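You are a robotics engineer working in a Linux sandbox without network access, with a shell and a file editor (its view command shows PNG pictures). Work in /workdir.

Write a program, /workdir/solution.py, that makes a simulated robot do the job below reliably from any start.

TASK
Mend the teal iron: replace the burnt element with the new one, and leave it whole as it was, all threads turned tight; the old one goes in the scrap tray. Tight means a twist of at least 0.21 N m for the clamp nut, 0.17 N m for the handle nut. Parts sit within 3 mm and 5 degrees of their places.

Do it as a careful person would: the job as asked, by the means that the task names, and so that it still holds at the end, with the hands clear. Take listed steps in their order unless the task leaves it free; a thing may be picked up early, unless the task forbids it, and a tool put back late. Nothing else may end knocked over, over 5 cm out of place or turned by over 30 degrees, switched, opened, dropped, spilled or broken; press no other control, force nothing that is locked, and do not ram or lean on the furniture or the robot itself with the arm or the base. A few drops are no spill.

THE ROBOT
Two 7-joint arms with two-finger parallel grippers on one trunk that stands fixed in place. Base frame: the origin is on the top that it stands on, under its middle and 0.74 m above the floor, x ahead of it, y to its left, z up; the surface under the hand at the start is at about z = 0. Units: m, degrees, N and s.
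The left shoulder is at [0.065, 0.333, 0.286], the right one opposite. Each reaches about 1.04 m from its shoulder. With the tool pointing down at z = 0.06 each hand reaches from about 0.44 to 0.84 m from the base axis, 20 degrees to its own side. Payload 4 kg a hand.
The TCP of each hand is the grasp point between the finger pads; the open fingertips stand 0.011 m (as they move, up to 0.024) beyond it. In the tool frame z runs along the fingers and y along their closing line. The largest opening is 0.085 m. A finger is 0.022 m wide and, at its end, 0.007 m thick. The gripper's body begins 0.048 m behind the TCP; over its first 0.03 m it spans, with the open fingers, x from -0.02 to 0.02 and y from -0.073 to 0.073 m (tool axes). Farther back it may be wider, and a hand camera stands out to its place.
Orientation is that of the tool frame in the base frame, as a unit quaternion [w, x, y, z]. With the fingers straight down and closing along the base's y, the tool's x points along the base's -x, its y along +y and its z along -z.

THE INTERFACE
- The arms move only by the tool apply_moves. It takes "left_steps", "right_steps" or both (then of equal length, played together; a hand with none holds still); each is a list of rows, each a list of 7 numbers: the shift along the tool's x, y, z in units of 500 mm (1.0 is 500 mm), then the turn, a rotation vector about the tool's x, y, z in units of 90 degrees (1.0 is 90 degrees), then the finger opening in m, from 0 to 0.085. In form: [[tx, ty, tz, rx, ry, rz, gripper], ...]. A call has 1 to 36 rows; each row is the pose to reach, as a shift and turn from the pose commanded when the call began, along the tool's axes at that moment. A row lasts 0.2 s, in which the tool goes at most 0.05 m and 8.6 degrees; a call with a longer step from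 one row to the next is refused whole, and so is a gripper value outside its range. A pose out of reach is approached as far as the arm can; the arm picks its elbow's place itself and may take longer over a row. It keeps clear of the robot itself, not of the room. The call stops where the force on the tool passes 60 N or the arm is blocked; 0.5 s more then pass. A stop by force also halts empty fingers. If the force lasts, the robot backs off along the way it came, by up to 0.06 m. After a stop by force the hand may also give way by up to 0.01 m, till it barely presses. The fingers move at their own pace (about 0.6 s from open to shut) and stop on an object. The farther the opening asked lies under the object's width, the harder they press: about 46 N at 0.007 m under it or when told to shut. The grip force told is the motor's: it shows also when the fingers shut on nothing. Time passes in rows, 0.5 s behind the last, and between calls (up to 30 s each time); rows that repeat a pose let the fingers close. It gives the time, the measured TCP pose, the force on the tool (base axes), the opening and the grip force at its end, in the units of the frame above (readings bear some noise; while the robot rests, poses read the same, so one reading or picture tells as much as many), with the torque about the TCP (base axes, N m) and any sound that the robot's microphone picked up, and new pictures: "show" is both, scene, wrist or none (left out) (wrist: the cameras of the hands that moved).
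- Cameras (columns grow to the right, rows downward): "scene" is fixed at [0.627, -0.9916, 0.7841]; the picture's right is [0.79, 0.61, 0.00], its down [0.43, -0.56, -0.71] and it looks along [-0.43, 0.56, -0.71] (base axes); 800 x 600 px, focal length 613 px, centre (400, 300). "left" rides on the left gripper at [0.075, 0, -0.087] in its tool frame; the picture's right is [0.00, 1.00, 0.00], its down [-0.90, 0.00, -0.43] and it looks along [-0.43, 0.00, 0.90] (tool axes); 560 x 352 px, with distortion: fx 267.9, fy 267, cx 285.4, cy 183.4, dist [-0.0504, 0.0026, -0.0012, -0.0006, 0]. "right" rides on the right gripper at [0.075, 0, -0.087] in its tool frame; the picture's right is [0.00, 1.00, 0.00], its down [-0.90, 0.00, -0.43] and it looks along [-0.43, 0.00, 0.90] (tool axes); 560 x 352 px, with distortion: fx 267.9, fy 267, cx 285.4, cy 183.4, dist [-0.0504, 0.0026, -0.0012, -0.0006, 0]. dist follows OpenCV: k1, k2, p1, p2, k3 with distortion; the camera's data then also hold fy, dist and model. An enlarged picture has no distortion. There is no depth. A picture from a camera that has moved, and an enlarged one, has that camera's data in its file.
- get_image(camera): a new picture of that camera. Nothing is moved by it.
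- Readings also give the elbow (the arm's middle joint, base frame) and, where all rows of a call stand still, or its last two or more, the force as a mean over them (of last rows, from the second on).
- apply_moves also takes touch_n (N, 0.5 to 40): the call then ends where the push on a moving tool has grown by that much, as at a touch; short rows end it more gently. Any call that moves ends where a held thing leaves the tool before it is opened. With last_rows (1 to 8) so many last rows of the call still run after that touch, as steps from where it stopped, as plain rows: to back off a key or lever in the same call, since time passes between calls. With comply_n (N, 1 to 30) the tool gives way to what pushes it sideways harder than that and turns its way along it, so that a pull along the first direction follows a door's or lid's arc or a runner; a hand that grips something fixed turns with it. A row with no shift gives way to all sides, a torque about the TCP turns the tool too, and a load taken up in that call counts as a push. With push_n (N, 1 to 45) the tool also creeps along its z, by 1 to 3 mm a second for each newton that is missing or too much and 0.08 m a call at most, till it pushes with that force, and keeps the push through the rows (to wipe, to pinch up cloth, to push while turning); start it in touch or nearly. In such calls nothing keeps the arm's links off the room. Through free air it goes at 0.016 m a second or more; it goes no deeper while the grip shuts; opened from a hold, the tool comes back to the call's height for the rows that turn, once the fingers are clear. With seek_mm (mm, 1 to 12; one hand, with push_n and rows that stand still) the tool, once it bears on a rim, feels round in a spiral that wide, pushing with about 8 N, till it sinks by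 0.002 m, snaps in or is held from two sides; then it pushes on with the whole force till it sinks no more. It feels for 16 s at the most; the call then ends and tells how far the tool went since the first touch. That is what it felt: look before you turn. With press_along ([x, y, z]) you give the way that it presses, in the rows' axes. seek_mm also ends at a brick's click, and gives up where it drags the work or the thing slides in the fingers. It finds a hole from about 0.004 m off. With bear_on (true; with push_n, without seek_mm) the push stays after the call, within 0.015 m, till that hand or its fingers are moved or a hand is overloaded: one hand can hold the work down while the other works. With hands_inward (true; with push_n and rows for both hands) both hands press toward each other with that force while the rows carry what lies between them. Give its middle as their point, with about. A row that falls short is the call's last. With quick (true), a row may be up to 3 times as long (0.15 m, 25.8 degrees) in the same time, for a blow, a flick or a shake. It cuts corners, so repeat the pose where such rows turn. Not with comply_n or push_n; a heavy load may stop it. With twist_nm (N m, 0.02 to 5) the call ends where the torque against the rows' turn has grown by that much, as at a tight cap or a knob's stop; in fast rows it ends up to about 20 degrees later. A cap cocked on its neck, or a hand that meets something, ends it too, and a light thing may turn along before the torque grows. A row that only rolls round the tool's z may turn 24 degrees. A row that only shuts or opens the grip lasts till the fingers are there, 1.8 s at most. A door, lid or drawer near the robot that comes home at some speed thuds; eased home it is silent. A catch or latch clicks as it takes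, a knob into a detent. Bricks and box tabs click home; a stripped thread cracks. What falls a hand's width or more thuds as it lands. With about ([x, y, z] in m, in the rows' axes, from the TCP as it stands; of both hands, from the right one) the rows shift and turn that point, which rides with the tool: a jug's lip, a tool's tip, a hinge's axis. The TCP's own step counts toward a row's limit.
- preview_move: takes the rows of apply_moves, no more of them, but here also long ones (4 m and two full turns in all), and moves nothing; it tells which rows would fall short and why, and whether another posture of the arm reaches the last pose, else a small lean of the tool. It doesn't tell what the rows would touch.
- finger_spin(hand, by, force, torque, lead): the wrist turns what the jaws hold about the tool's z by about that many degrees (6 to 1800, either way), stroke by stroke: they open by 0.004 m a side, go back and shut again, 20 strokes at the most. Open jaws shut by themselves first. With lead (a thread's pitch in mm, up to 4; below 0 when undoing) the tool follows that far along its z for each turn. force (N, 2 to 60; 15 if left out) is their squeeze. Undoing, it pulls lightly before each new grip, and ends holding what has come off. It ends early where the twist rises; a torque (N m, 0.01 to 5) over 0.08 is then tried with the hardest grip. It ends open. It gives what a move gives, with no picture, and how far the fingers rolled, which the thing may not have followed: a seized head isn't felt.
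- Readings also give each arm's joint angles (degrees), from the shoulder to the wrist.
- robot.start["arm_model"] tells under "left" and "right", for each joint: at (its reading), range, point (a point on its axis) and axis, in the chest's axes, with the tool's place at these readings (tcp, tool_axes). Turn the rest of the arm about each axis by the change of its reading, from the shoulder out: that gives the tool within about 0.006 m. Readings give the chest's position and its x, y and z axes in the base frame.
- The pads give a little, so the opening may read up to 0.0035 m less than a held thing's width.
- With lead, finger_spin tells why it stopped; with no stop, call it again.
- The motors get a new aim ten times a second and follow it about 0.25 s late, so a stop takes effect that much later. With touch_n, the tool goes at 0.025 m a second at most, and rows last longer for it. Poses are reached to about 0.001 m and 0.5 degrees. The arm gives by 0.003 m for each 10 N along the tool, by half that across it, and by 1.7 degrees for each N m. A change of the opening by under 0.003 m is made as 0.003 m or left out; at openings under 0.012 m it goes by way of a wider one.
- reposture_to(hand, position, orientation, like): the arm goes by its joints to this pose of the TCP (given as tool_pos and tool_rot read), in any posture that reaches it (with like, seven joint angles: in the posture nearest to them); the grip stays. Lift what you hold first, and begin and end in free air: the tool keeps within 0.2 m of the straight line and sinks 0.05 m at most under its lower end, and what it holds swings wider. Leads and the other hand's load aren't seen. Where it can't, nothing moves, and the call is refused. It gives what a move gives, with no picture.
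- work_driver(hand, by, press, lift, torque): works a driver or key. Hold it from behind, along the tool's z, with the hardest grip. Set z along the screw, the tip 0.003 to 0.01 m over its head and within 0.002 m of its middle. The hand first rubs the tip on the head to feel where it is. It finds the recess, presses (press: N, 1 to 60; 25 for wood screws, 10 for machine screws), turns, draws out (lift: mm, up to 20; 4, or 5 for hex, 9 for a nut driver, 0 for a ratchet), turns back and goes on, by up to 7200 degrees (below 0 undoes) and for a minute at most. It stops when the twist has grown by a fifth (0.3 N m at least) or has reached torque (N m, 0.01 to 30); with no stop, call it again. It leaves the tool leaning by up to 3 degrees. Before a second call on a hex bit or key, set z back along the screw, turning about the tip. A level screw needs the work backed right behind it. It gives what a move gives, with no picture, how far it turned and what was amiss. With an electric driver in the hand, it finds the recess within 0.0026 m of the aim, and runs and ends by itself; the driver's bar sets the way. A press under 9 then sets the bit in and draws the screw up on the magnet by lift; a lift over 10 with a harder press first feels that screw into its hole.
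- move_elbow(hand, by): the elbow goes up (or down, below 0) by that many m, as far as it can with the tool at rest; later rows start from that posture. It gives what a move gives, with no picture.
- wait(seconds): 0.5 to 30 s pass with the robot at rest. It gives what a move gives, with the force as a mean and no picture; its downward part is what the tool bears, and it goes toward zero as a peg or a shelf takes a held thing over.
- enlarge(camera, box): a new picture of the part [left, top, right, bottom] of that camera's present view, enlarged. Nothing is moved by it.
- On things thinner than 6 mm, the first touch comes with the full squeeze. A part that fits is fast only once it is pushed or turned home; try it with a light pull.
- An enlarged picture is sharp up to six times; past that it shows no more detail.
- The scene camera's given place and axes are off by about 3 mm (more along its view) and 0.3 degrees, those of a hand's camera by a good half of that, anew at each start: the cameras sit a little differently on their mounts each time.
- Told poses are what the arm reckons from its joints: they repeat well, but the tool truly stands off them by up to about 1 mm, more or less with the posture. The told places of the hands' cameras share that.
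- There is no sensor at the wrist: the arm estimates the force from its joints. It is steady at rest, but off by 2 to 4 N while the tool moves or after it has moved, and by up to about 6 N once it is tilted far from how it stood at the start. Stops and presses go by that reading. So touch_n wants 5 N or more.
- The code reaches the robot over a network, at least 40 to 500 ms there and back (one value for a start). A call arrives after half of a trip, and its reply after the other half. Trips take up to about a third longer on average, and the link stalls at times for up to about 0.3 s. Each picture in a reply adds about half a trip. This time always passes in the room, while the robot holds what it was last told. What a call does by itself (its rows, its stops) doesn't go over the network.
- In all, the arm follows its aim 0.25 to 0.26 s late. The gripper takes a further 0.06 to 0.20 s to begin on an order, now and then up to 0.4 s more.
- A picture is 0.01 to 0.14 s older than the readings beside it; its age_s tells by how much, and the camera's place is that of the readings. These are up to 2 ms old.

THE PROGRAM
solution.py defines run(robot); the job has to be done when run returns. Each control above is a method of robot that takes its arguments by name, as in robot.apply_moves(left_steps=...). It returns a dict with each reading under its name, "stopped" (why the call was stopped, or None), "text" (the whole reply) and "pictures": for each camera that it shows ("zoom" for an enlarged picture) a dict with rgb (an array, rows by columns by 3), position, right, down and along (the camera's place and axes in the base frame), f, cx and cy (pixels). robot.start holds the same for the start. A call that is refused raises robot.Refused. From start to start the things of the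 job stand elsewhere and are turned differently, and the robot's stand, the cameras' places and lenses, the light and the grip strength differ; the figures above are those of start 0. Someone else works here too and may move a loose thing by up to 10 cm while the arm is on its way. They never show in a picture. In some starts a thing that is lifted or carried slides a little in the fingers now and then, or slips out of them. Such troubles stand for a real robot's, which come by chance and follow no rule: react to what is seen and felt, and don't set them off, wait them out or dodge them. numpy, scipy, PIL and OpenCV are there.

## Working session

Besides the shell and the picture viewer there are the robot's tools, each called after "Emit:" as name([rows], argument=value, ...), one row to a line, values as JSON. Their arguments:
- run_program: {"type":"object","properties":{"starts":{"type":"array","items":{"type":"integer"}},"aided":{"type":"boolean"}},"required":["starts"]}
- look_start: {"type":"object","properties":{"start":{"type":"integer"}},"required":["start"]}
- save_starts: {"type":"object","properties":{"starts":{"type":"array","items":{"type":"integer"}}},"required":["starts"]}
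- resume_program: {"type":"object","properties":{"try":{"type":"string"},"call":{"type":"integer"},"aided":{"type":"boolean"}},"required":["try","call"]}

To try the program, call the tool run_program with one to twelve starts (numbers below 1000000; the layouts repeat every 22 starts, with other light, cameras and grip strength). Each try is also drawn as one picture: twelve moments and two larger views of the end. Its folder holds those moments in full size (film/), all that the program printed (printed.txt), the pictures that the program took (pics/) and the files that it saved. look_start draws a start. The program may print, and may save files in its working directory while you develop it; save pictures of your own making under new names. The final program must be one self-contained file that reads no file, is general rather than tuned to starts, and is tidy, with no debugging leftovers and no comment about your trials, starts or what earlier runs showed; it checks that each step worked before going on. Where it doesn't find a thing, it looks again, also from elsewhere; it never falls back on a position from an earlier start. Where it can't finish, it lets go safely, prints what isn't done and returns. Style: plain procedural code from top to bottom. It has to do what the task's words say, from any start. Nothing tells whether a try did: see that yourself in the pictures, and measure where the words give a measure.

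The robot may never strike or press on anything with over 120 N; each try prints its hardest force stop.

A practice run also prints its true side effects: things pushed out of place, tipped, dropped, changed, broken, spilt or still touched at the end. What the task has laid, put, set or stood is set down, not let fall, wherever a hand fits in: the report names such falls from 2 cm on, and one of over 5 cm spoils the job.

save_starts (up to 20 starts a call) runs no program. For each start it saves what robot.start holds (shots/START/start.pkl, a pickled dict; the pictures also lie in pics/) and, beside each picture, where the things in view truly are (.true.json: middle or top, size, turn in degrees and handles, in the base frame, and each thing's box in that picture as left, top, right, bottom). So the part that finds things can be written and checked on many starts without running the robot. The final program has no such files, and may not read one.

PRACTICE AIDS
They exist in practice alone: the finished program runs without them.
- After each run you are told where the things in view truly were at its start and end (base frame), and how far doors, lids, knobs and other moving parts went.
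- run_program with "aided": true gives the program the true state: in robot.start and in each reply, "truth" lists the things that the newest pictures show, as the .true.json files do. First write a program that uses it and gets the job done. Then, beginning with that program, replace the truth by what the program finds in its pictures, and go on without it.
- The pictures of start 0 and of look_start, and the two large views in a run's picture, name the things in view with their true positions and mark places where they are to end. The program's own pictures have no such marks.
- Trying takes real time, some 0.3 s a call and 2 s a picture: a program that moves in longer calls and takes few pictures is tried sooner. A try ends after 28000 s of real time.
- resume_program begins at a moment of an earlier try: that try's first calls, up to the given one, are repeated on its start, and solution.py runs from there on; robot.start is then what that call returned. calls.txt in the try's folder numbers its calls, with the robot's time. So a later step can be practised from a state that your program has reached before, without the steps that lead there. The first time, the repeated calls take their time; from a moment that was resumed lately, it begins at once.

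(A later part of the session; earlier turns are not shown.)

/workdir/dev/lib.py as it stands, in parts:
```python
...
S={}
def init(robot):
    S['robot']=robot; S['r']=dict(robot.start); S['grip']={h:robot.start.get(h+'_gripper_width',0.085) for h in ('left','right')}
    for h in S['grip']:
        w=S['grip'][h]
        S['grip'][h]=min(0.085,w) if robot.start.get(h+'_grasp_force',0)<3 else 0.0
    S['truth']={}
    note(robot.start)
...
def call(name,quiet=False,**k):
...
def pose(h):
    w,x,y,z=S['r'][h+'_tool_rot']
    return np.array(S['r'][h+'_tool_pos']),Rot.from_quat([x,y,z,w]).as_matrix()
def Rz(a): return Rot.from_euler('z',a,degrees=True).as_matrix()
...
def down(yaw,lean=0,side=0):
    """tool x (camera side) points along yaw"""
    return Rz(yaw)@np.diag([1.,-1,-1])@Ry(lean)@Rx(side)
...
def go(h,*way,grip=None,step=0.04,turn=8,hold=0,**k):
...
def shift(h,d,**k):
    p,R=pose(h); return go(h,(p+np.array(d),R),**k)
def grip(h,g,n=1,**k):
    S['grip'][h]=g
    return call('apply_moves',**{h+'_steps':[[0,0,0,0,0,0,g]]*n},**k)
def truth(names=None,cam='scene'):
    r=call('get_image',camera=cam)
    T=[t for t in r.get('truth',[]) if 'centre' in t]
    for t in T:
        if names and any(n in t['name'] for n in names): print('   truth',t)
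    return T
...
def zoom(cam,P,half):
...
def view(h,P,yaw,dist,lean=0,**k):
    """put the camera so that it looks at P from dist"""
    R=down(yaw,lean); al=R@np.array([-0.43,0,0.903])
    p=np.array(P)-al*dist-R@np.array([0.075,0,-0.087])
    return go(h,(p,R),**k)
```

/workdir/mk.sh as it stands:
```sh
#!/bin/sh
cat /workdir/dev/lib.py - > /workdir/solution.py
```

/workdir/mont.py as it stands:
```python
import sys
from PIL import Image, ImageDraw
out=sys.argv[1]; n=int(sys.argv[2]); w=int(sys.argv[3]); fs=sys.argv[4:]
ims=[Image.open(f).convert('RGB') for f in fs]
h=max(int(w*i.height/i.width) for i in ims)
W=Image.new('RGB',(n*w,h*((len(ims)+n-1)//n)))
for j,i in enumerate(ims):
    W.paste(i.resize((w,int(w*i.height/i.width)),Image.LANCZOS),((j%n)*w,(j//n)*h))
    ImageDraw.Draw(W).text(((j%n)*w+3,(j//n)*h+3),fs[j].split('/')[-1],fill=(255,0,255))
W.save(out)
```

```bash
cd /workdir; cut -c1-420 runs/005_start3/printed.txt | grep -v truth; cat runs/005_start3/calls.txt; ls runs/005_start3/pics; python3 mont.py pics/m.png 2 800 $(ls runs/005_start3/pics/*_{zoom,right}.png | sort | tail -n +2)
```

```text
[2.6] apply_moves {} pos [0.3499, 0.3004, 0.3495] F [-1.6, 1.3, 1.2] T [-0.26, -0.16, -0.06] w 0.0852 g 0.1 q [16.3, -3.0, 10.2, 101.6, 0.4, 81.3, 173.8] stop None ["left joints allow a turn about the tool's z of: [0.0, -350.0]"]
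[4.6] apply_moves {'show': 'wrist'} pos [0.5187, -0.2782, 0.239] F [0.3, -1.4, -2.1] T [0.09, 0.12, 0.07] w 0.0852 g 0.1 q [21.0, 45.7, 35.8, 61.5, -20.4, 104.7, -169.4] stop None ["right joints allow a turn about the tool's z of: [20.0, -360.0]"]
[6.3] apply_moves {'show': 'wrist'} pos [0.5293, -0.317, 0.1905] F [-0.4, -0.4, -0.8] T [-0.01, -0.05, 0.18] w 0.0396 g 0.0 q [26.5, 31.1, 38.8, 93.3, -21.5, 63.0, -162.0] stop None ["right joints allow a turn about the tool's z of: [50.0, -360.0]"]
[7.2] apply_moves {} pos [0.5301, -0.3179, 0.1898] F [-0.5, 0.1, 0.7] T [-0.05, -0.05, 0.09] w 0.0396 g 0.1 q [26.4, 31.3, 38.7, 93.1, -21.5, 63.1, -161.9] stop None ["right joints allow a turn about the tool's z of: [50.0, -360.0]"]
[9.7] apply_moves {'touch_n': 8} pos [0.5292, -0.3173, 0.1466] F [1.3, 0.5, 0.8] T [-0.04, 0.31, 0.16] w 0.0396 g 0.1 q [25.4, 34.5, 37.1, 96.9, -24.2, 56.8, -159.7] stop None ["right joints allow a turn about the tool's z of: [50.0, -360.0]"]
[22.1] finger_spin {'hand': 'right', 'by': -180, 'force': 20, 'lead': -1.0} pos [0.5295, -0.3174, 0.1471] F [-0.5, -0.3, 0.1] T [0.01, -0.11, 0.11] w 0.036 g 0.1 q [-4.5, 31.8, -8.9, 95.4, 5.9, 53.3, -6.7] stop None ['fingers rolled: -180.0', 'strokes: 2']
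[34.0] finger_spin {'hand': 'right', 'by': -180, 'force': 20, 'lead': -1.0} pos [0.5294, -0.3174, 0.1476] F [0.7, 0.8, 0.6] T [-0.18, 0.16, -0.04] w 0.036 g 0.1 q [-30.8, 43.5, -54.7, 94.2, 38.9, 63.4, 145.3] stop None ['fingers rolled: -180.0', 'strokes: 2']
[54.9] finger_spin {'hand': 'right', 'by': -180, 'force': 20, 'lead': -1.0} pos [0.5292, -0.3171, 0.1481] F [0.8, 0.3, 1.8] T [0.0, 0.16, 0.19] w 0.036 g 0.0 q [-30.2, 42.6, -53.2, 94.3, 37.6, 62.6, 146.4] stop None ['fingers rolled: -180.0', 'strokes: 2']
[75.8] finger_spin {'hand': 'right', 'by': -180, 'force': 20, 'lead': -1.0} pos [0.5296, -0.317, 0.1485] F [0.6, -0.1, -0.9] T [-0.02, 0.14, -0.01] w 0.036 g 0.1 q [-29.5, 42.2, -51.9, 94.1, 36.6, 62.4, 147.2] stop None ['fingers rolled: -180.0', 'strokes: 2']
1 2.6 s apply_moves
2 4.6 s apply_moves
3 4.7 s enlarge
4 4.9 s enlarge
5 6.3 s apply_moves
6 7.2 s apply_moves
7 7.3 s enlarge
8 9.7 s apply_moves
9 9.8 s get_image
10 9.9 s enlarge
11 22.1 s finger_spin
12 22.1 s get_image
13 34.0 s finger_spin
14 34.1 s get_image
15 54.9 s finger_spin
16 55.0 s get_image
17 75.8 s finger_spin
18 75.9 s get_image
19 76.1 s enlarge
20 76.2 s enlarge
000_left.json
000_left.png
000_right.json
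000_right.png
000_scene.json
000_scene.png
002_right.json
002_right.png
003_zoom.json
003_zoom.png
004_zoom.json
004_zoom.png
005_right.json
005_right.png
008_zoom.json
008_zoom.png
010_scene.json
010_scene.png
011_zoom.json
011_zoom.png
014_scene.json
014_scene.png
017_scene.json
017_scene.png
020_scene.json
020_scene.png
023_scene.json
023_scene.png
024_zoom.json
024_zoom.png
025_zoom.json
025_zoom.png
```

View /workdir/pics/m.png

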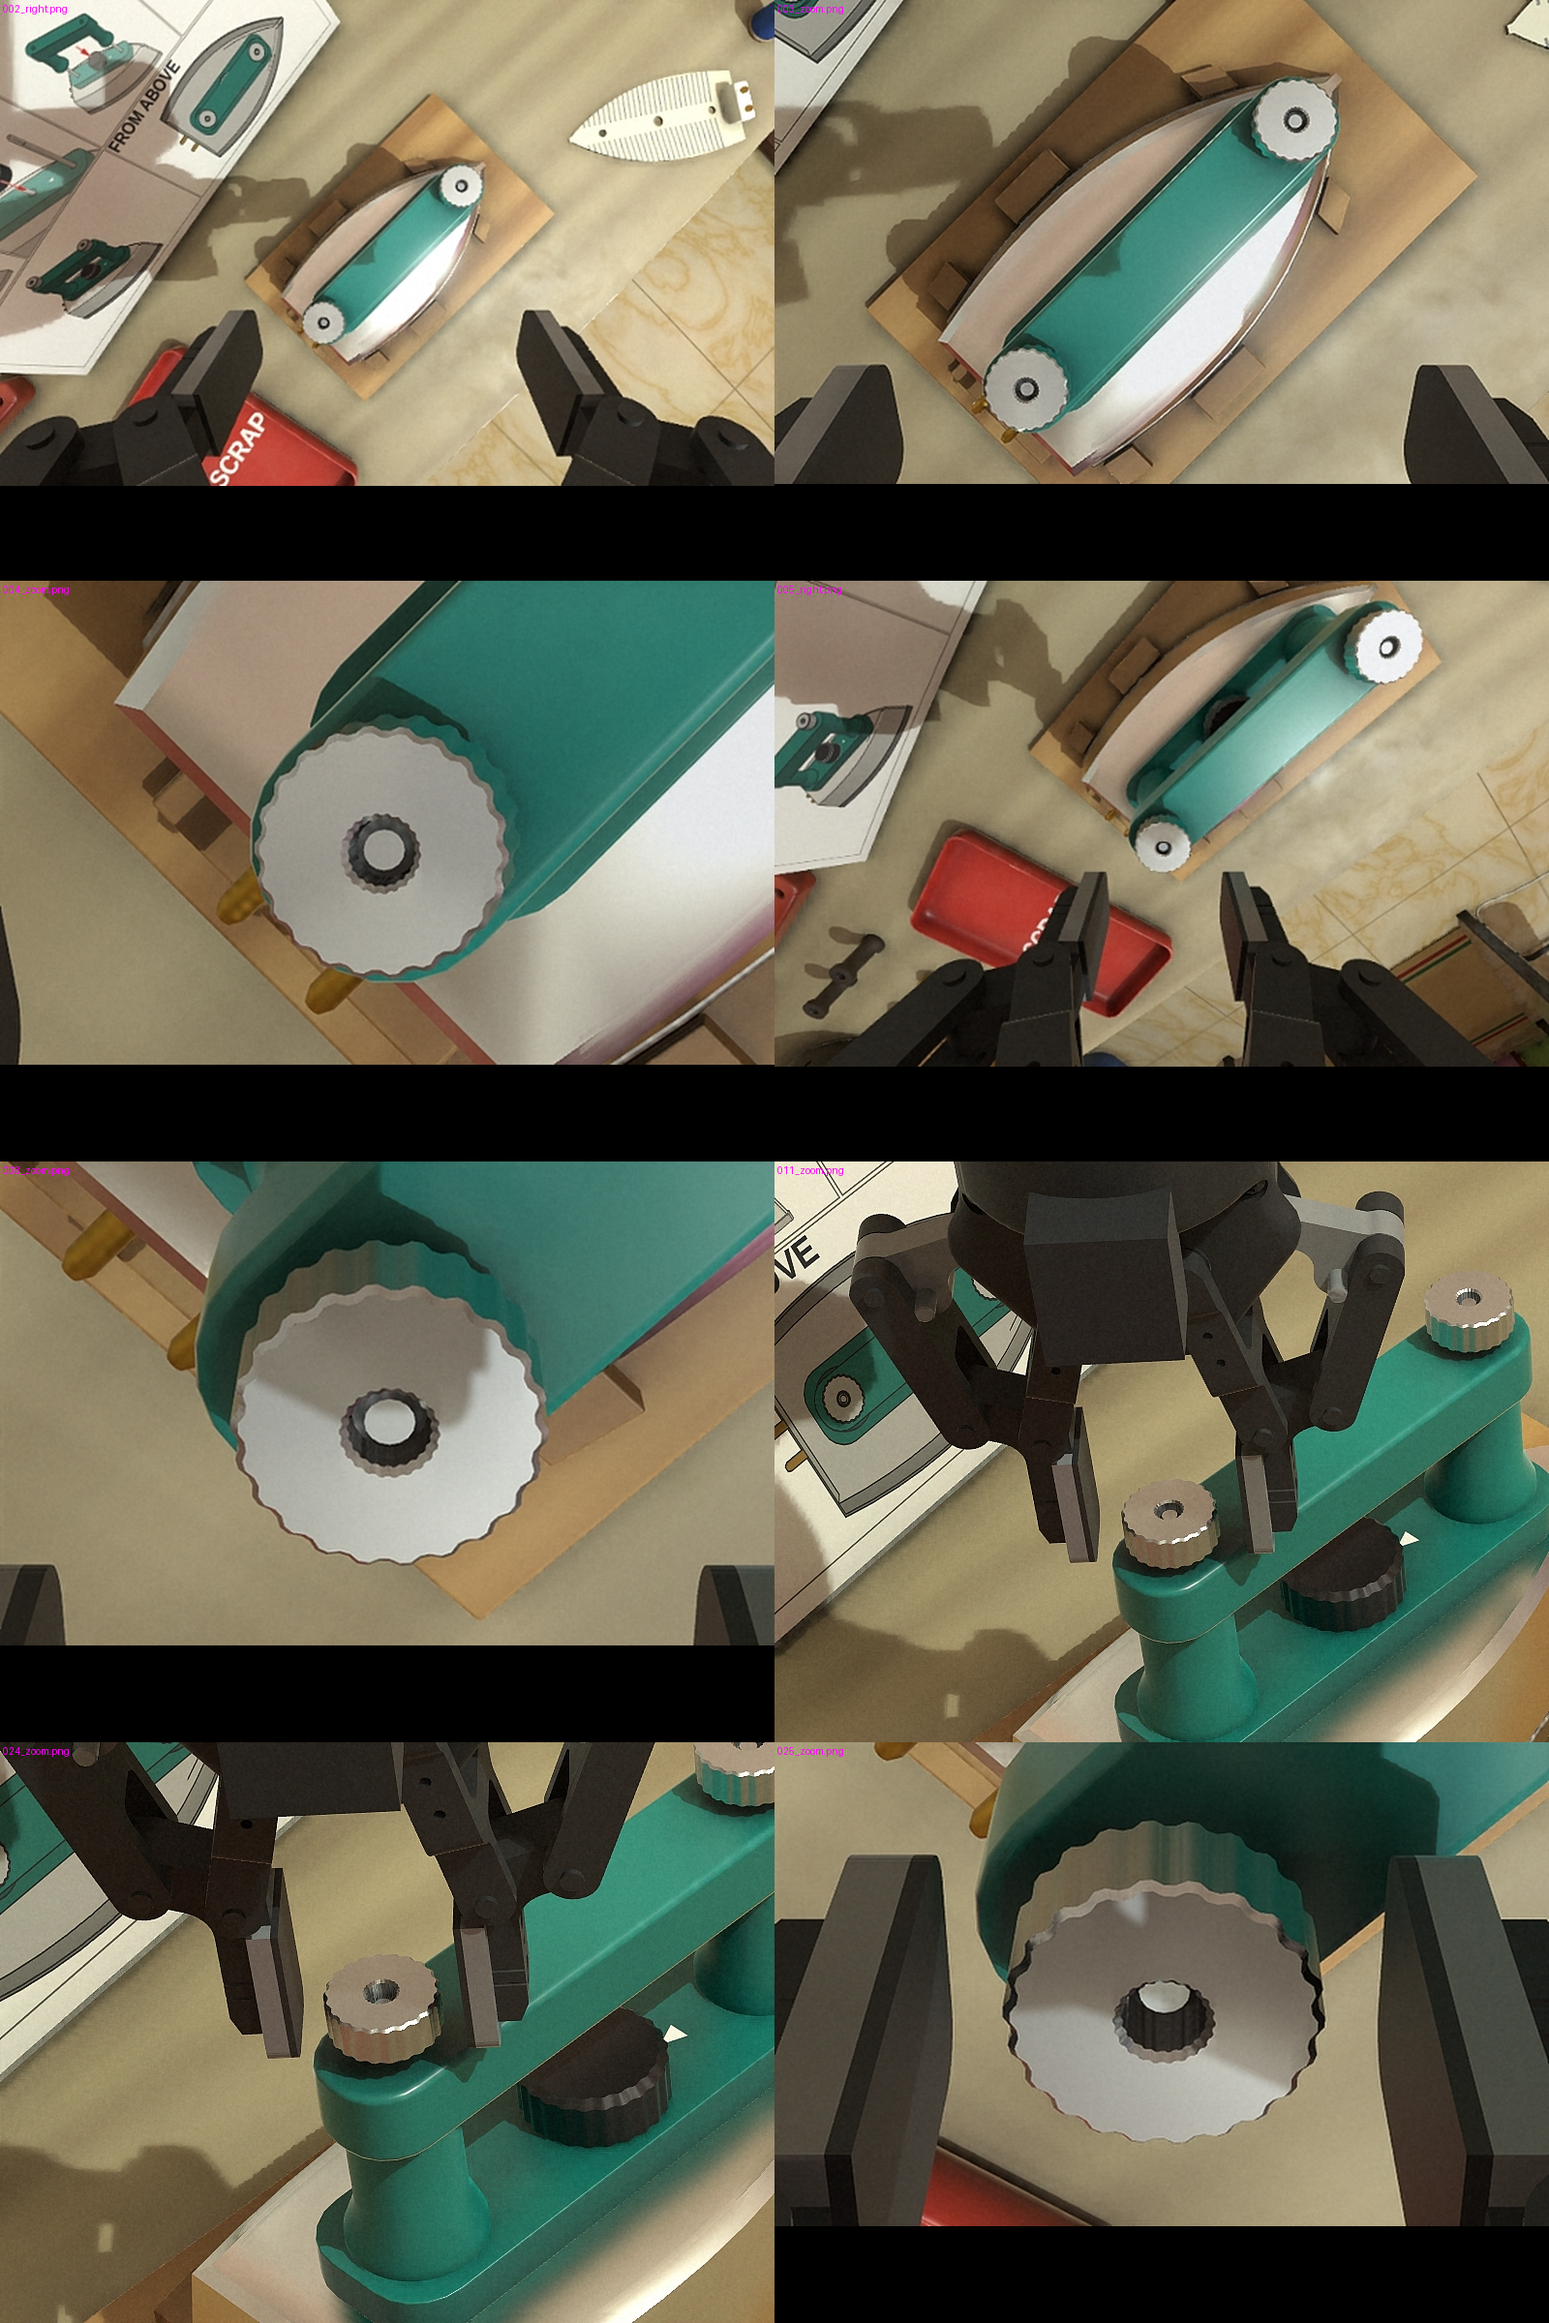

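```bash
cd /workdir; ./mk.sh <<'E'
def run(robot):
    init(robot); h='right'
    print(robot.start.keys())
    call('wait',seconds=0.5)
    S['grip'][h]=0.036
    c=np.array([0.4893,-0.2772,0]); u=np.array([-1,1,0])/2**.5; Z=np.array([0,0,1.])
    P=c-u*0.057
    for i in range(5):
        r=call('finger_spin',hand=h,by=-720,force=20,lead=-1.0)
        truth(['handle nut'])
        if S['r'][h+'_grasp_force']>3: break
    zoom('scene',P+Z*0.13,0.05)
    zoom(h,P+Z*0.134,0.03)
E
```

```text
(no output)
```

Emit:
resume_program(try="runs/005_start3", call=17, aided=true)

```text
start 3: the program ran to its end; ended at 212 s after 8 calls; force stops 0; side effects: di nut0 is still touched; picture: runs/006_start3/film.png
truly, at the start (base frame, m): new element middle [0.363, -0.026, 0.012], turned -77.0 degrees; iron hood middle [0.487, -0.274, 0.039], turned 135.0 degrees; iron handle middle [0.489, -0.277, 0.091], turned 135.0 degrees; heat knob middle [0.489, -0.277, 0.069], turned 135.0 degrees; handle nut middle [0.53, -0.317, 0.127], turned 135.0 degrees; handle nut middle [0.449, -0.237, 0.127], turned 135.0 degrees; scrap tray top [0.682, -0.426, 0.004], turned 145.0 degrees; leaflet middle [0.383, -0.53, 0.133], turned 144.0 degrees; soleplate middle [0.481, -0.269, 0.07], turned 135.0 degrees; blue reel middle [0.262, 0.092, 0.021], turned -45.0 degrees; scrap tray middle [0.682, -0.426, 0.011], turned 145.0 degrees; reel pin middle [0.205, -0.056, 0.044], turned -45.0 degrees; grip pillar middle [0.707, -0.608, 0.023], turned -45.0 degrees; yellow reel middle [0.209, 0.039, 0.021], turned -45.0 degrees; wooden grip middle [0.672, -0.693, 0.012], turned 135.0 degrees; reel pin middle [0.17, -0.021, 0.044], turned -45.0 degrees
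truly, at the end (base frame, m): new element middle [0.363, -0.026, 0.012], turned -77.0 degrees; iron hood middle [0.487, -0.274, 0.039], turned 135.0 degrees; iron handle middle [0.49, -0.277, 0.091], turned 135.0 degrees; heat knob middle [0.49, -0.277, 0.069], turned 135.0 degrees; handle nut middle [0.53, -0.317, 0.138], turned 136.0 degrees; handle nut middle [0.449, -0.237, 0.127], turned 135.0 degrees; scrap tray top [0.682, -0.426, 0.004], turned 145.0 degrees; soleplate middle [0.482, -0.269, 0.07], turned 135.0 degrees; scrap tray middle [0.682, -0.426, 0.011], turned 145.0 degrees; leaflet middle [0.383, -0.53, 0.133], turned 144.0 degrees; brass nut middle [0.757, -0.558, 0.007], turned -45.0 degrees; grip pillar middle [0.707, -0.608, 0.023], turned -45.0 degrees; cockerel latch middle [0.835, -0.495, 0.037], turned 135.0 degrees; red reel middle [0.209, 0.145, 0.021], turned -45.0 degrees; blue reel middle [0.262, 0.092, 0.021], turned -45.0 degrees; yellow bobbin middle [0.166, 0.202, 0.006], turned -45.0 degrees
dict_keys(['stopped', 'text', 'time', 'left_tool_pos', 'left_tool_rot', 'left_wrist_force', 'left_mean force', 'left_ft_torque', 'left_gripper_width', 'left_grasp_force', 'left_joint angles', 'left_elbow', 'right_tool_pos', 'right_tool_rot', 'right_wrist_force', 'right_mean force', 'right_ft_torque', 'right_gripper_width', 'right_grasp_force', 'right_joint angles', 'right_elbow', 'chest position', 'chest axes', 'fingers rolled', 'strokes', 'truth', 'pictures', 'arm_model'])
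[76.9] wait {'seconds': 0.5} pos [0.5295, -0.3171, 0.1486] F [0.6, -0.2, -0.7] T [0.01, 0.13, 0.0] w 0.036 g 0.1 q [-29.5, 42.2, -51.9, 94.1, 36.6, 62.4, 147.2] stop None []
[145.3] finger_spin {'hand': 'right', 'by': -720, 'force': 20, 'lead': -1.0} pos [0.5294, -0.3167, 0.1498] F [-0.4, 0.4, 0.9] T [-0.13, -0.08, 0.05] w 0.036 g 0.0 q [-29.2, 41.8, -52.1, 94.4, 37.3, 62.4, 146.8] stop None ['fingers rolled: -720.0', 'strokes: 5']
   truth {'name': 'handle nut', 'centre': [0.53, -0.317, 0.131], 'size': [0.025, 0.025, 0.014], 'yaw': 135.0, 'tilt': 0, 'foot_top_z': [0.124, 0.138]}
   truth {'name': 'handle nut', 'centre': [0.449, -0.236, 0.127], 'size': [0.025, 0.025, 0.014], 'yaw': 135.0, 'tilt': 0, 'foot_top_z': [0.12, 0.134]}
[211.7] finger_spin {'hand': 'right', 'by': -720, 'force': 20, 'lead': -1.0} pos [0.5298, -0.3173, 0.1564] F [0.1, 0.2, 1.0] T [0.01, -0.01, 0.05] w 0.024 g 48.7 q [-30.3, 40.8, -52.3, 94.8, 36.1, 61.6, 148.3] stop it has come off its thread and is still held ['fingers rolled: -720.0', 'strokes: 5', 'stopped: it has come off its thread and is still held']
   truth {'name': 'handle nut', 'centre': [0.53, -0.317, 0.138], 'size': [0.025, 0.025, 0.014], 'yaw': 136.0, 'tilt': 0, 'foot_top_z': [0.131, 0.145]}
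   truth {'name': 'handle nut', 'centre': [0.449, -0.237, 0.127], 'size': [0.025, 0.025, 0.014], 'yaw': 135.0, 'tilt': 0, 'foot_top_z': [0.12, 0.134]}
```

```bash
cd /workdir; cat >> dev/lib.py <<'E'
Z=np.array([0,0,1.])
def frame(c,yaw):
    c=np.array([*c[:2],0.]); u=Rz(yaw)[:,0]; v=Rz(yaw)[:,1]
    return lambda a,b,z:c+a*u+b*v+z*Z
def yaw_of(h):
    R=pose(h)[1]; return np.degrees(np.arctan2(R[1,0],R[0,0]))
E
./mk.sh <<'E'
def run(robot):
    init(robot); h='right'
    F=frame((0.4895,-0.277),135)
    zoom(h,F(-0.057,0,0.145),0.03)
    shift(h,(0,0,0.03),step=0.01)
    zoom('scene',F(-0.057,0,0.13),0.05)
    zoom(h,F(-0.057,0,0.12),0.03)
    go(h,(F(-0.057,-0.115,0.19),down(135)),(F(-0.057,-0.115,0.04),down(135)))
    go(h,(F(-0.057,-0.115,0.015),down(135)),touch_n=6,step=0.002)
    truth(['handle nut'])
    grip(h,0.04)
    shift(h,(0,0,0.04),show='wrist')
    zoom(h,F(-0.057,-0.115,0.01),0.03)
    go(h,(F(-0.057,-0.115,0.19),down(135)),(F(0.057,0,0.19),down(135)),(F(0.057,0,0.1465),down(135)),hold=2)
    for i in range(5):
        r=call('finger_spin',hand=h,by=-1800,force=20,lead=-1.0)
        truth(['handle nut'])
        if S['r'][h+'_grasp_force']>3: break
    S['grip'][h]=0
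    shift(h,(0,0,0.03),step=0.01)
    go(h,(F(0,-0.115,0.19),down(135)),(F(0,-0.115,0.04),down(135)))
    go(h,(F(0,-0.115,0.015),down(135)),touch_n=6,step=0.002)
    grip(h,0.045)
    shift(h,(0,0,0.17))
    view(h,F(0,0,0.12),135,0.22,25,hold=2)
    zoom(h,F(0,0,0.12),0.11)
    zoom(h,F(0.057,0,0.12),0.03)
    zoom(h,F(-0.057,0,0.12),0.03)
    go(h,(F(0,0,0.2),down(135)),(F(0,0,0.122),down(135)),hold=2)
    grip(h,0)
    zoom(h,F(0,0,0.12),0.2)
    shift(h,(0,0,0.09),step=0.01,hold=3)
    truth(['iron','knob'])
    zoom('scene',F(0,0,0.12),0.13)
    go(h,(F(0.2,0.2,0.21),down(135)),(F(0.2,0.2,0.07),down(135)))
    go(h,(F(0.2,0.2,0.05),down(135)),touch_n=6,step=0.002)
    grip(h,0.05)
    shift(h,(0,0,0.15))
    truth(['iron','knob'])
    view(h,F(0,0,0.06),135,0.25,25,hold=2)
    zoom(h,F(0,0,0.06),0.15)
    zoom(h,F(0,0,0.07),0.03)
    go(h,(F(0,0,0.2),down(135)),(F(0,0,0.087),down(135)),hold=2,touch_n=10)
    zoom('scene',F(0,0,0.12),0.13)
    grip(h,0)
    for i in range(10):
        shift(h,(0,0,0.002),hold=2)
    truth(['iron','knob','sole'])
    zoom('scene',F(0,0,0.08),0.05)
E
```

```text
(no output)
```

Emit:
resume_program(try="runs/006_start3", call=21, aided=true)

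```text
start 3: the program ran to its end; ended at 497 s after 59 calls; force stops 0; side effects: di dial is still touched; picture: runs/007_start3/film.png
truly, at the start (base frame, m): new element middle [0.363, -0.026, 0.012], turned -77.0 degrees; iron hood middle [0.487, -0.274, 0.039], turned 135.0 degrees; iron handle middle [0.489, -0.277, 0.091], turned 135.0 degrees; heat knob middle [0.489, -0.277, 0.069], turned 135.0 degrees; handle nut middle [0.53, -0.317, 0.127], turned 135.0 degrees; handle nut middle [0.449, -0.237, 0.127], turned 135.0 degrees; scrap tray top [0.682, -0.426, 0.004], turned 145.0 degrees; leaflet middle [0.383, -0.53, 0.133], turned 144.0 degrees; soleplate middle [0.481, -0.269, 0.07], turned 135.0 degrees; blue reel middle [0.262, 0.092, 0.021], turned -45.0 degrees; scrap tray middle [0.682, -0.426, 0.011], turned 145.0 degrees; reel pin middle [0.205, -0.056, 0.044], turned -45.0 degrees; grip pillar middle [0.707, -0.608, 0.023], turned -45.0 degrees; yellow reel middle [0.209, 0.039, 0.021], turned -45.0 degrees; wooden grip middle [0.672, -0.693, 0.012], turned 135.0 degrees; reel pin middle [0.17, -0.021, 0.044], turned -45.0 degrees
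truly, at the end (base frame, m): new element middle [0.363, -0.026, 0.012], turned -77.0 degrees; pressure plate middle [0.482, -0.268, 0.044], turned 134.0 degrees; iron hood middle [0.487, -0.273, 0.059], turned 134.0 degrees; iron handle middle [0.271, -0.303, 0.029], turned 151.0 degrees; heat knob middle [0.489, -0.277, 0.089], turned 134.0 degrees; handle nut middle [0.611, -0.236, 0.007], turned 90.0 degrees; handle nut middle [0.571, -0.196, 0.007], turned 134.0 degrees; scrap tray top [0.682, -0.426, 0.004], turned 145.0 degrees; soleplate middle [0.481, -0.268, 0.09], turned 134.0 degrees; scrap tray middle [0.682, -0.426, 0.011], turned 145.0 degrees; leaflet middle [0.383, -0.53, 0.133], turned 144.0 degrees; reel pin middle [0.205, -0.056, 0.044], turned -45.0 degrees; red reel middle [0.209, 0.145, 0.021], turned -45.0 degrees; blue reel middle [0.262, 0.092, 0.021], turned -45.0 degrees; brass nut middle [0.757, -0.558, 0.007], turned -45.0 degrees; yellow bobbin middle [0.166, 0.202, 0.006], turned -45.0 degrees
 apply_moves {} pos [0.4891, -0.2771, 0.0892] F [-0.1, -1.3, -12.3] T [-0.09, 0.43, 0.06] w 0.036 g 48.6 q [-34.9, 63.7, -79.5, 104.5, 65.6, 74.4, 71.4] stop None ["right joints allow a turn about the tool's z of: [360.0, -110.0]"]
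[489.7] apply_moves {} pos [0.4888, -0.2766, 0.092] F [-1.4, -0.9, -11.9] T [-0.11, 0.58, 0.1] w 0.036 g 48.4 q [-34.8, 63.4, -79.6, 104.5, 65.3, 74.6, 71.4] stop None ["right joints allow a turn about the tool's z of: [360.0, -110.0]"]
[490.9] apply_moves {} pos [0.4891, -0.2771, 0.0931] F [-1.0, -0.8, -12.8] T [-0.13, 0.42, 0.14] w 0.036 g 49.1 q [-34.8, 63.2, -79.7, 104.4, 65.2, 74.7, 71.5] stop None ["right joints allow a turn about the tool's z of: [360.0, -110.0]"]
[492.1] apply_moves {} pos [0.4894, -0.2768, 0.0958] F [0.9, -0.9, -10.6] T [0.17, 0.15, 0.05] w 0.036 g 48.9 q [-35.2, 63.5, -80.6, 104.5, 65.6, 75.2, 71.1] stop None ["right joints allow a turn about the tool's z of: [360.0, -110.0]"]
[493.3] apply_moves {} pos [0.4894, -0.2767, 0.0983] F [0.8, -2.1, -10.6] T [0.33, 0.16, 0.06] w 0.036 g 48.9 q [-35.2, 63.2, -80.8, 104.4, 65.2, 75.4, 71.2] stop None ["right joints allow a turn about the tool's z of: [360.0, -110.0]"]
[494.5] apply_moves {} pos [0.4892, -0.2771, 0.1029] F [0.3, -0.7, -10.4] T [0.12, 0.12, 0.12] w 0.036 g 48.8 q [-35.4, 62.8, -81.1, 104.1, 64.7, 75.8, 71.6] stop None ["right joints allow a turn about the tool's z of: [360.0, -110.0]"]
[495.7] apply_moves {} pos [0.4891, -0.2771, 0.1053] F [-0.4, -0.3, -10.0] T [0.07, -0.09, 0.07] w 0.036 g 49.0 q [-35.4, 62.6, -81.3, 104.1, 64.4, 75.9, 71.7] stop None ["right joints allow a turn about the tool's z of: [360.0, -110.0]"]
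[496.9] apply_moves {} pos [0.489, -0.2769, 0.1068] F [-0.6, -0.4, -10.2] T [0.11, -0.06, 0.08] w 0.036 g 48.9 q [-35.5, 62.4, -81.5, 104.0, 64.2, 76.0, 71.8] stop None ["right joints allow a turn about the tool's z of: [360.0, -110.0]"]
   truth {'name': 'iron hood', 'centre': [0.487, -0.273, 0.059], 'size': [0.22, 0.109, 0.046], 'yaw': 134.0, 'tilt': 2, 'foot_top_z': [0.032, 0.085]}
   truth {'name': 'iron handle', 'centre': [0.271, -0.303, 0.029], 'size': [0.148, 0.029, 0.058], 'yaw': 151.0, 'tilt': 180, 'foot_top_z': [0.0, 0.058]}
   truth {'name': 'heat knob', 'centre': [0.489, -0.277, 0.089], 'size': [0.036, 0.036, 0.014], 'yaw': 134.0, 'tilt': 2, 'foot_top_z': [0.081, 0.097]}
   truth {'name': 'soleplate', 'centre': [0.481, -0.268, 0.09], 'size': [0.209, 0.112, 0.124], 'yaw': 134.0, 'tilt': 2, 'foot_top_z': [0.024, 0.155]}
```

```bash
cd /workdir; cat runs/006_start3/calls.txt | tail -12
```

```text
14 34.1 s get_image
15 54.9 s finger_spin
16 55.0 s get_image
17 75.8 s finger_spin
18 76.9 s wait
19 145.3 s finger_spin
20 145.4 s get_image
21 211.7 s finger_spin
22 211.8 s get_image
23 211.9 s get_image
24 212.1 s enlarge
25 212.2 s enlarge
```

```bash
cd /workdir; cut -c1-260 runs/007_start3/printed.txt | sed 's/\["right joints allow.*//' | head -70; python3 mont.py pics/m.png 3 660 $(ls runs/007_start3/pics/*_zoom.png | sort )
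```

```text
[213.0] apply_moves {} pos [0.5297, -0.3172, 0.1873] F [-0.5, 1.0, 1.8] T [-0.24, 0.01, 0.02] w 0.024 g 48.4 q [-31.2, 38.6, -54.1, 92.1, 33.8, 65.7, 150.2] stop None 
[216.1] apply_moves {} pos [0.6107, -0.2357, 0.039] F [0.2, -0.1, -0.2] T [0.03, 0.07, 0.18] w 0.024 g 48.7 q [-7.6, 55.2, -33.1, 80.2, 33.8, 54.7, 101.3] stop None 
[218.8] apply_moves {'touch_n': 6} pos [0.6107, -0.2361, 0.026] F [1.1, 2.1, 1.2] T [-0.41, 0.21, 0.14] w 0.024 g 49.0 q [-7.6, 56.4, -32.6, 80.5, 34.1, 53.1, 100.9] stop stopped in row 10 (right hand): the force on the tool changed by as much as was asked; th
   truth {'name': 'handle nut', 'centre': [0.611, -0.236, 0.007], 'size': [0.025, 0.025, 0.014], 'yaw': 90.0, 'tilt': 1, 'foot_top_z': [0.0, 0.014]}
   truth {'name': 'handle nut', 'centre': [0.449, -0.237, 0.127], 'size': [0.025, 0.025, 0.014], 'yaw': 135.0, 'tilt': 0, 'foot_top_z': [0.12, 0.134]}
[220.3] apply_moves {} pos [0.6107, -0.2361, 0.026] F [1.3, 1.9, 0.9] T [-0.39, 0.21, 0.13] w 0.04 g 0.0 q [-7.6, 56.4, -32.6, 80.5, 34.1, 53.2, 100.9] stop None 
[221.3] apply_moves {'show': 'wrist'} pos [0.6107, -0.236, 0.0663] F [1.2, -0.5, -0.2] T [-0.04, 0.13, -0.05] w 0.04 g 0.0 q [-8.3, 53.0, -34.3, 79.4, 32.2, 57.5, 102.2] stop None 
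[224.7] apply_moves {} pos [0.4489, -0.2366, 0.1466] F [1.0, -2.4, 0.8] T [0.15, 0.16, 0.19] w 0.04 g 0.0 q [-15.3, 30.1, -40.7, 108.0, 24.8, 51.1, 97.4] stop None 
[295.1] finger_spin {'hand': 'right', 'by': -1800, 'force': 20, 'lead': -1.0} pos [0.4483, -0.2367, 0.149] F [1.7, -1.2, 0.5] T [0.09, 0.31, 0.13] w 0.0376 g 0.0 q [-29.2, 43.5, -69.5, 107.5, 46.5, 64.0, 175.6] stop None ['fingers rolled: -820.0', 'strokes: 6'
   truth {'name': 'handle nut', 'centre': [0.611, -0.236, 0.007], 'size': [0.025, 0.025, 0.014], 'yaw': 90.0, 'tilt': 0, 'foot_top_z': [0.0, 0.014]}
   truth {'name': 'handle nut', 'centre': [0.449, -0.236, 0.129], 'size': [0.025, 0.025, 0.014], 'yaw': -126.0, 'tilt': 0, 'foot_top_z': [0.122, 0.136]}
[363.6] finger_spin {'hand': 'right', 'by': -1800, 'force': 20, 'lead': -1.0} pos [0.4479, -0.2362, 0.1514] F [1.0, -0.4, 1.1] T [0.1, 0.2, 0.07] w 0.0376 g 0.1 q [-30.1, 44.3, -71.5, 107.6, 47.5, 64.8, 175.2] stop None ['fingers rolled: -720.0', 'strokes: 5']
   truth {'name': 'handle nut', 'centre': [0.611, -0.236, 0.007], 'size': [0.025, 0.025, 0.014], 'yaw': 90.0, 'tilt': 0, 'foot_top_z': [0.0, 0.014]}
   truth {'name': 'handle nut', 'centre': [0.448, -0.236, 0.131], 'size': [0.025, 0.025, 0.014], 'yaw': -126.0, 'tilt': 0, 'foot_top_z': [0.124, 0.138]}
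[430.1] finger_spin {'hand': 'right', 'by': -1800, 'force': 20, 'lead': -1.0} pos [0.448, -0.2374, 0.1588] F [-1.4, 0.0, 0.4] T [-0.03, -0.26, 0.06] w 0.0248 g 48.7 q [-32.5, 48.8, -78.6, 106.7, 51.1, 70.5, 172.0] stop it has come off its thread and is still h
   truth {'name': 'handle nut', 'centre': [0.611, -0.236, 0.007], 'size': [0.025, 0.025, 0.014], 'yaw': 90.0, 'tilt': 0, 'foot_top_z': [0.0, 0.014]}
   truth {'name': 'handle nut', 'centre': [0.448, -0.237, 0.138], 'size': [0.025, 0.025, 0.014], 'yaw': -127.0, 'tilt': 1, 'foot_top_z': [0.131, 0.145]}
[431.5] apply_moves {} pos [0.4475, -0.2377, 0.1894] F [0.4, -0.4, -0.1] T [-0.02, 0.08, 0.02] w 0.0248 g 49.0 q [-34.1, 50.3, -85.9, 104.0, 51.4, 77.8, 170.8] stop None 
[435.5] apply_moves {} pos [0.5713, -0.1951, 0.0394] F [-0.4, 0.3, -0.2] T [-0.06, -0.05, 0.16] w 0.0248 g 48.9 q [-10.7, 57.6, -47.4, 87.0, 47.8, 57.3, 84.8] stop None 
[438.0] apply_moves {'touch_n': 6} pos [0.5707, -0.1953, 0.0279] F [0.2, -0.1, 0.3] T [-0.12, 0.17, 0.03] w 0.0248 g 49.1 q [-10.4, 58.4, -46.6, 87.5, 48.5, 56.0, 84.2] stop stopped in row 9 (right hand): the force on the tool changed by as much as was asked; 
[439.2] apply_moves {} pos [0.5707, -0.1953, 0.0278] F [0.5, 0.0, -0.1] T [-0.12, 0.17, 0.04] w 0.0448 g 0.1 q [-10.4, 58.4, -46.6, 87.5, 48.5, 56.0, 84.2] stop None 
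[440.9] apply_moves {} pos [0.5706, -0.1969, 0.1988] F [1.3, -0.7, -0.5] T [0.09, 0.24, 0.17] w 0.0448 g 0.1 q [-13.4, 46.0, -55.4, 77.2, 37.8, 75.9, 92.6] stop None 
[442.7] apply_moves {} pos [0.5099, -0.2972, 0.2286] F [0.6, -0.4, -0.1] T [0.11, 0.13, 0.14] w 0.0448 g 0.1 q [-35.0, 51.7, -63.4, 72.7, 21.7, 90.6, 111.7] stop None 
[445.4] apply_moves {} pos [0.4892, -0.2768, 0.1224] F [1.3, 1.4, -0.3] T [-0.26, 0.22, 0.06] w 0.0448 g 0.1 q [-27.8, 42.4, -55.4, 103.6, 41.6, 56.8, 90.2] stop None 
[446.9] apply_moves {} pos [0.4894, -0.2767, 0.1216] F [1.1, 0.8, 0.4] T [-0.15, 0.21, 0.17] w 0.0288 g 48.8 q [-27.8, 42.5, -55.3, 103.7, 41.7, 56.6, 90.2] stop None 
REFUSED enlarge -393 is not a number from 0 to 560
[450.0] apply_moves {} pos [0.4898, -0.2764, 0.212] F [0.4, 0.3, 1.4] T [-0.01, 0.09, -0.04] w 0.0288 g 48.6 q [-31.5, 35.6, -61.5, 95.9, 33.3, 68.7, 97.0] stop None 
   truth {'name': 'iron hood', 'centre': [0.486, -0.274, 0.039], 'size': [0.22, 0.109, 0.046], 'yaw': 135.0, 'tilt': 0, 'foot_top_z': [0.016, 0.062]}
   truth {'name': 'iron handle', 'centre': [0.49, -0.276, 0.181], 'size': [0.148, 0.029, 0.058], 'yaw': 135.0, 'tilt': 0, 'foot_top_z': [0.152, 0.21]}
   truth {'name': 'heat knob', 'centre': [0.489, -0.277, 0.069], 'size': [0.036, 0.036, 0.014], 'yaw': 135.0, 'tilt': 0, 'foot_top_z': [0.062, 0.076]}
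[451.6] apply_moves {} pos [0.357, -0.2769, 0.2111] F [0.8, 1.8, 0.7] T [-0.26, 0.22, 0.0] w 0.0028 g 2.9 q [-49.5, 20.5, -75.1, 118.1, 23.8, 58.5, 97.7] stop stopped in row 4 (right hand): the held thing left the tool; the commanded pose is now the measured o
[459.4] apply_moves {'touch_n': 6} pos [0.3077, -0.2769, 0.1588] F [2.2, -0.3, 0.6] T [0.15, 0.32, 0.12] w 0.0 g 39.0 q [-47.4, 19.5, -72.5, 131.0, 26.6, 46.0, 92.0] stop None 
[467.2] apply_moves {'touch_n': 6} pos [0.2589, -0.2767, 0.1066] F [-0.1, 0.7, -0.4] T [-0.07, 0.06, 0.11] w 0.0 g 39.1 q [-35.0, 20.3, -61.4, 143.6, 36.2, 31.5, 78.4] stop None 
[469.6] apply_moves {'touch_n': 6} pos [0.2518, -0.2769, 0.0978] F [-0.3, 0.3, 1.3] T [-0.09, -0.03, 0.2] w 0.0 g 38.6 q [-41.6, 42.5, -86.3, 144.9, 59.6, 51.2, 44.4] stop None ['right hand out of reach, approached as far as the arm can: row 8 (row 8: joint 4 
[470.8] apply_moves {'touch_n': 6} pos [0.2513, -0.2757, 0.0959] F [1.1, -0.6, 0.4] T [0.05, 0.19, 0.1] w 0.0 g 39.3 q [-40.9, 43.9, -86.6, 144.8, 60.0, 52.3, 43.4] stop None ['right hand out of reach, approached as far as the arm can: row 3 (row 3: joint 4 at
[472.0] apply_moves {} pos [0.2513, -0.2757, 0.0959] F [1.1, -0.6, 0.4] T [0.04, 0.17, 0.09] w 0.0504 g 0.1 q [-40.9, 43.9, -86.6, 144.8, 60.0, 52.3, 43.3] stop None 
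[473.4] apply_moves {} pos [0.25, -0.2755, 0.2465] F [0.8, -0.1, -0.7] T [-0.1, 0.15, 0.15] w 0.0504 g 0.0 q [-62.7, 40.0, -121.4, 126.6, 33.3, 79.3, 62.2] stop None 
   truth {'name': 'iron hood', 'centre': [0.486, -0.274, 0.039], 'size': [0.22, 0.109, 0.046], 'yaw': 135.0, 'tilt': 0, 'foot_top_z': [0.016, 0.062]}
   truth {'name': 'iron handle', 'centre': [0.271, -0.303, 0.029], 'size': [0.148, 0.029, 0.058], 'yaw': 151.0, 'tilt': 180, 'foot_top_z': [0.0, 0.058]}
   truth {'name': 'heat knob', 'centre': [0.489, -0.277, 0.069], 'size': [0.036, 0.036, 0.014], 'yaw': 135.0, 'tilt': 0, 'foot_top_z': [0.062, 0.076]}
[476.0] apply_moves {} pos [0.5102, -0.2979, 0.1986] F [3.0, -0.8, -2.3] T [0.11, 0.51, 0.2] w 0.0504 g 0.1 q [-38.5, 68.7, -90.1, 75.4, 44.6, 98.1, 94.3] stop None 
[483.0] apply_moves {'touch_n': 10} pos [0.4894, -0.2764, 0.0873] F [1.7, -0.2, -0.5] T [0.05, 0.3, 0.07] w 0.0504 g 0.1 q [-34.7, 63.8, -79.3, 105.0, 66.3, 74.1, 70.8] stop None 
[484.9] apply_moves {} pos [0.4892, -0.2767, 0.0875] F [1.4, -3.4, 0.4] T [-0.19, 0.32, 0.13] w 0.036 g 48.5 q [-34.6, 63.8, -79.2, 104.7, 66.0, 74.4, 71.0] stop None 
[486.1] apply_moves {} pos [0.4889, -0.2761, 0.0875] F [1.4, -1.3, -5.8] T [-0.42, 0.53, 0.19] w 0.036 g 47.9 q [-34.4, 63.8, -79.2, 104.5, 65.8, 74.6, 71.2] stop None 
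[487.3] apply_moves {} pos [0.4888, -0.2765, 0.0878] F [0.8, 0.8, -10.4] T [-0.34, 0.41, 0.08] w 0.036 g 48.1 q [-34.9, 63.8, -79.4, 104.8, 65.8, 74.2, 71.1] stop None 
[488.5] apply_moves {} pos [0.4891, -0.2771, 0.0892] F [-0.1, -1.3, -12.3] T [-0.09, 0.43, 0.06] w 0.036 g 48.6 q [-34.9, 63.7, -79.5, 104.5, 65.6, 74.4, 71.4] stop None 
[489.7] apply_moves {} pos [0.4888, -0.2766, 0.092] F [-1.4, -0.9, -11.9] T [-0.11, 0.58, 0.1] w 0.036 g 48.4 q [-34.8, 63.4, -79.6, 104.5, 65.3, 74.6, 71.4] stop None 
[490.9] apply_moves {} pos [0.4891, -0.2771, 0.0931] F [-1.0, -0.8, -12.8] T [-0.13, 0.42, 0.14] w 0.036 g 49.1 q [-34.8, 63.2, -79.7, 104.4, 65.2, 74.7, 71.5] stop None 
[492.1] apply_moves {} pos [0.4894, -0.2768, 0.0958] F [0.9, -0.9, -10.6] T [0.17, 0.15, 0.05] w 0.036 g 48.9 q [-35.2, 63.5, -80.6, 104.5, 65.6, 75.2, 71.1] stop None 
[493.3] apply_moves {} pos [0.4894, -0.2767, 0.0983] F [0.8, -2.1, -10.6] T [0.33, 0.16, 0.06] w 0.036 g 48.9 q [-35.2, 63.2, -80.8, 104.4, 65.2, 75.4, 71.2] stop None 
[494.5] apply_moves {} pos [0.4892, -0.2771, 0.1029] F [0.3, -0.7, -10.4] T [0.12, 0.12, 0.12] w 0.036 g 48.8 q [-35.4, 62.8, -81.1, 104.1, 64.7, 75.8, 71.6] stop None 
[495.7] apply_moves {} pos [0.4891, -0.2771, 0.1053] F [-0.4, -0.3, -10.0] T [0.07, -0.09, 0.07] w 0.036 g 49.0 q [-35.4, 62.6, -81.3, 104.1, 64.4, 75.9, 71.7] stop None 
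[496.9] apply_moves {} pos [0.489, -0.2769, 0.1068] F [-0.6, -0.4, -10.2] T [0.11, -0.06, 0.08] w 0.036 g 48.9 q [-35.5, 62.4, -81.5, 104.0, 64.2, 76.0, 71.8] stop None 
   truth {'name': 'iron hood', 'centre': [0.487, -0.273, 0.059], 'size': [0.22, 0.109, 0.046], 'yaw': 134.0, 'tilt': 2, 'foot_top_z': [0.032, 0.085]}
   truth {'name': 'iron handle', 'centre': [0.271, -0.303, 0.029], 'size': [0.148, 0.029, 0.058], 'yaw': 151.0, 'tilt': 180, 'foot_top_z': [0.0, 0.058]}
   truth {'name': 'heat knob', 'centre': [0.489, -0.277, 0.089], 'size': [0.036, 0.036, 0.014], 'yaw': 134.0, 'tilt': 2, 'foot_top_z': [0.081, 0.097]}
   truth {'name': 'soleplate', 'centre': [0.481, -0.268, 0.09], 'size': [0.209, 0.112, 0.124], 'yaw': 134.0, 'tilt': 2, 'foot_top_z': [0.024, 0.155]}
```

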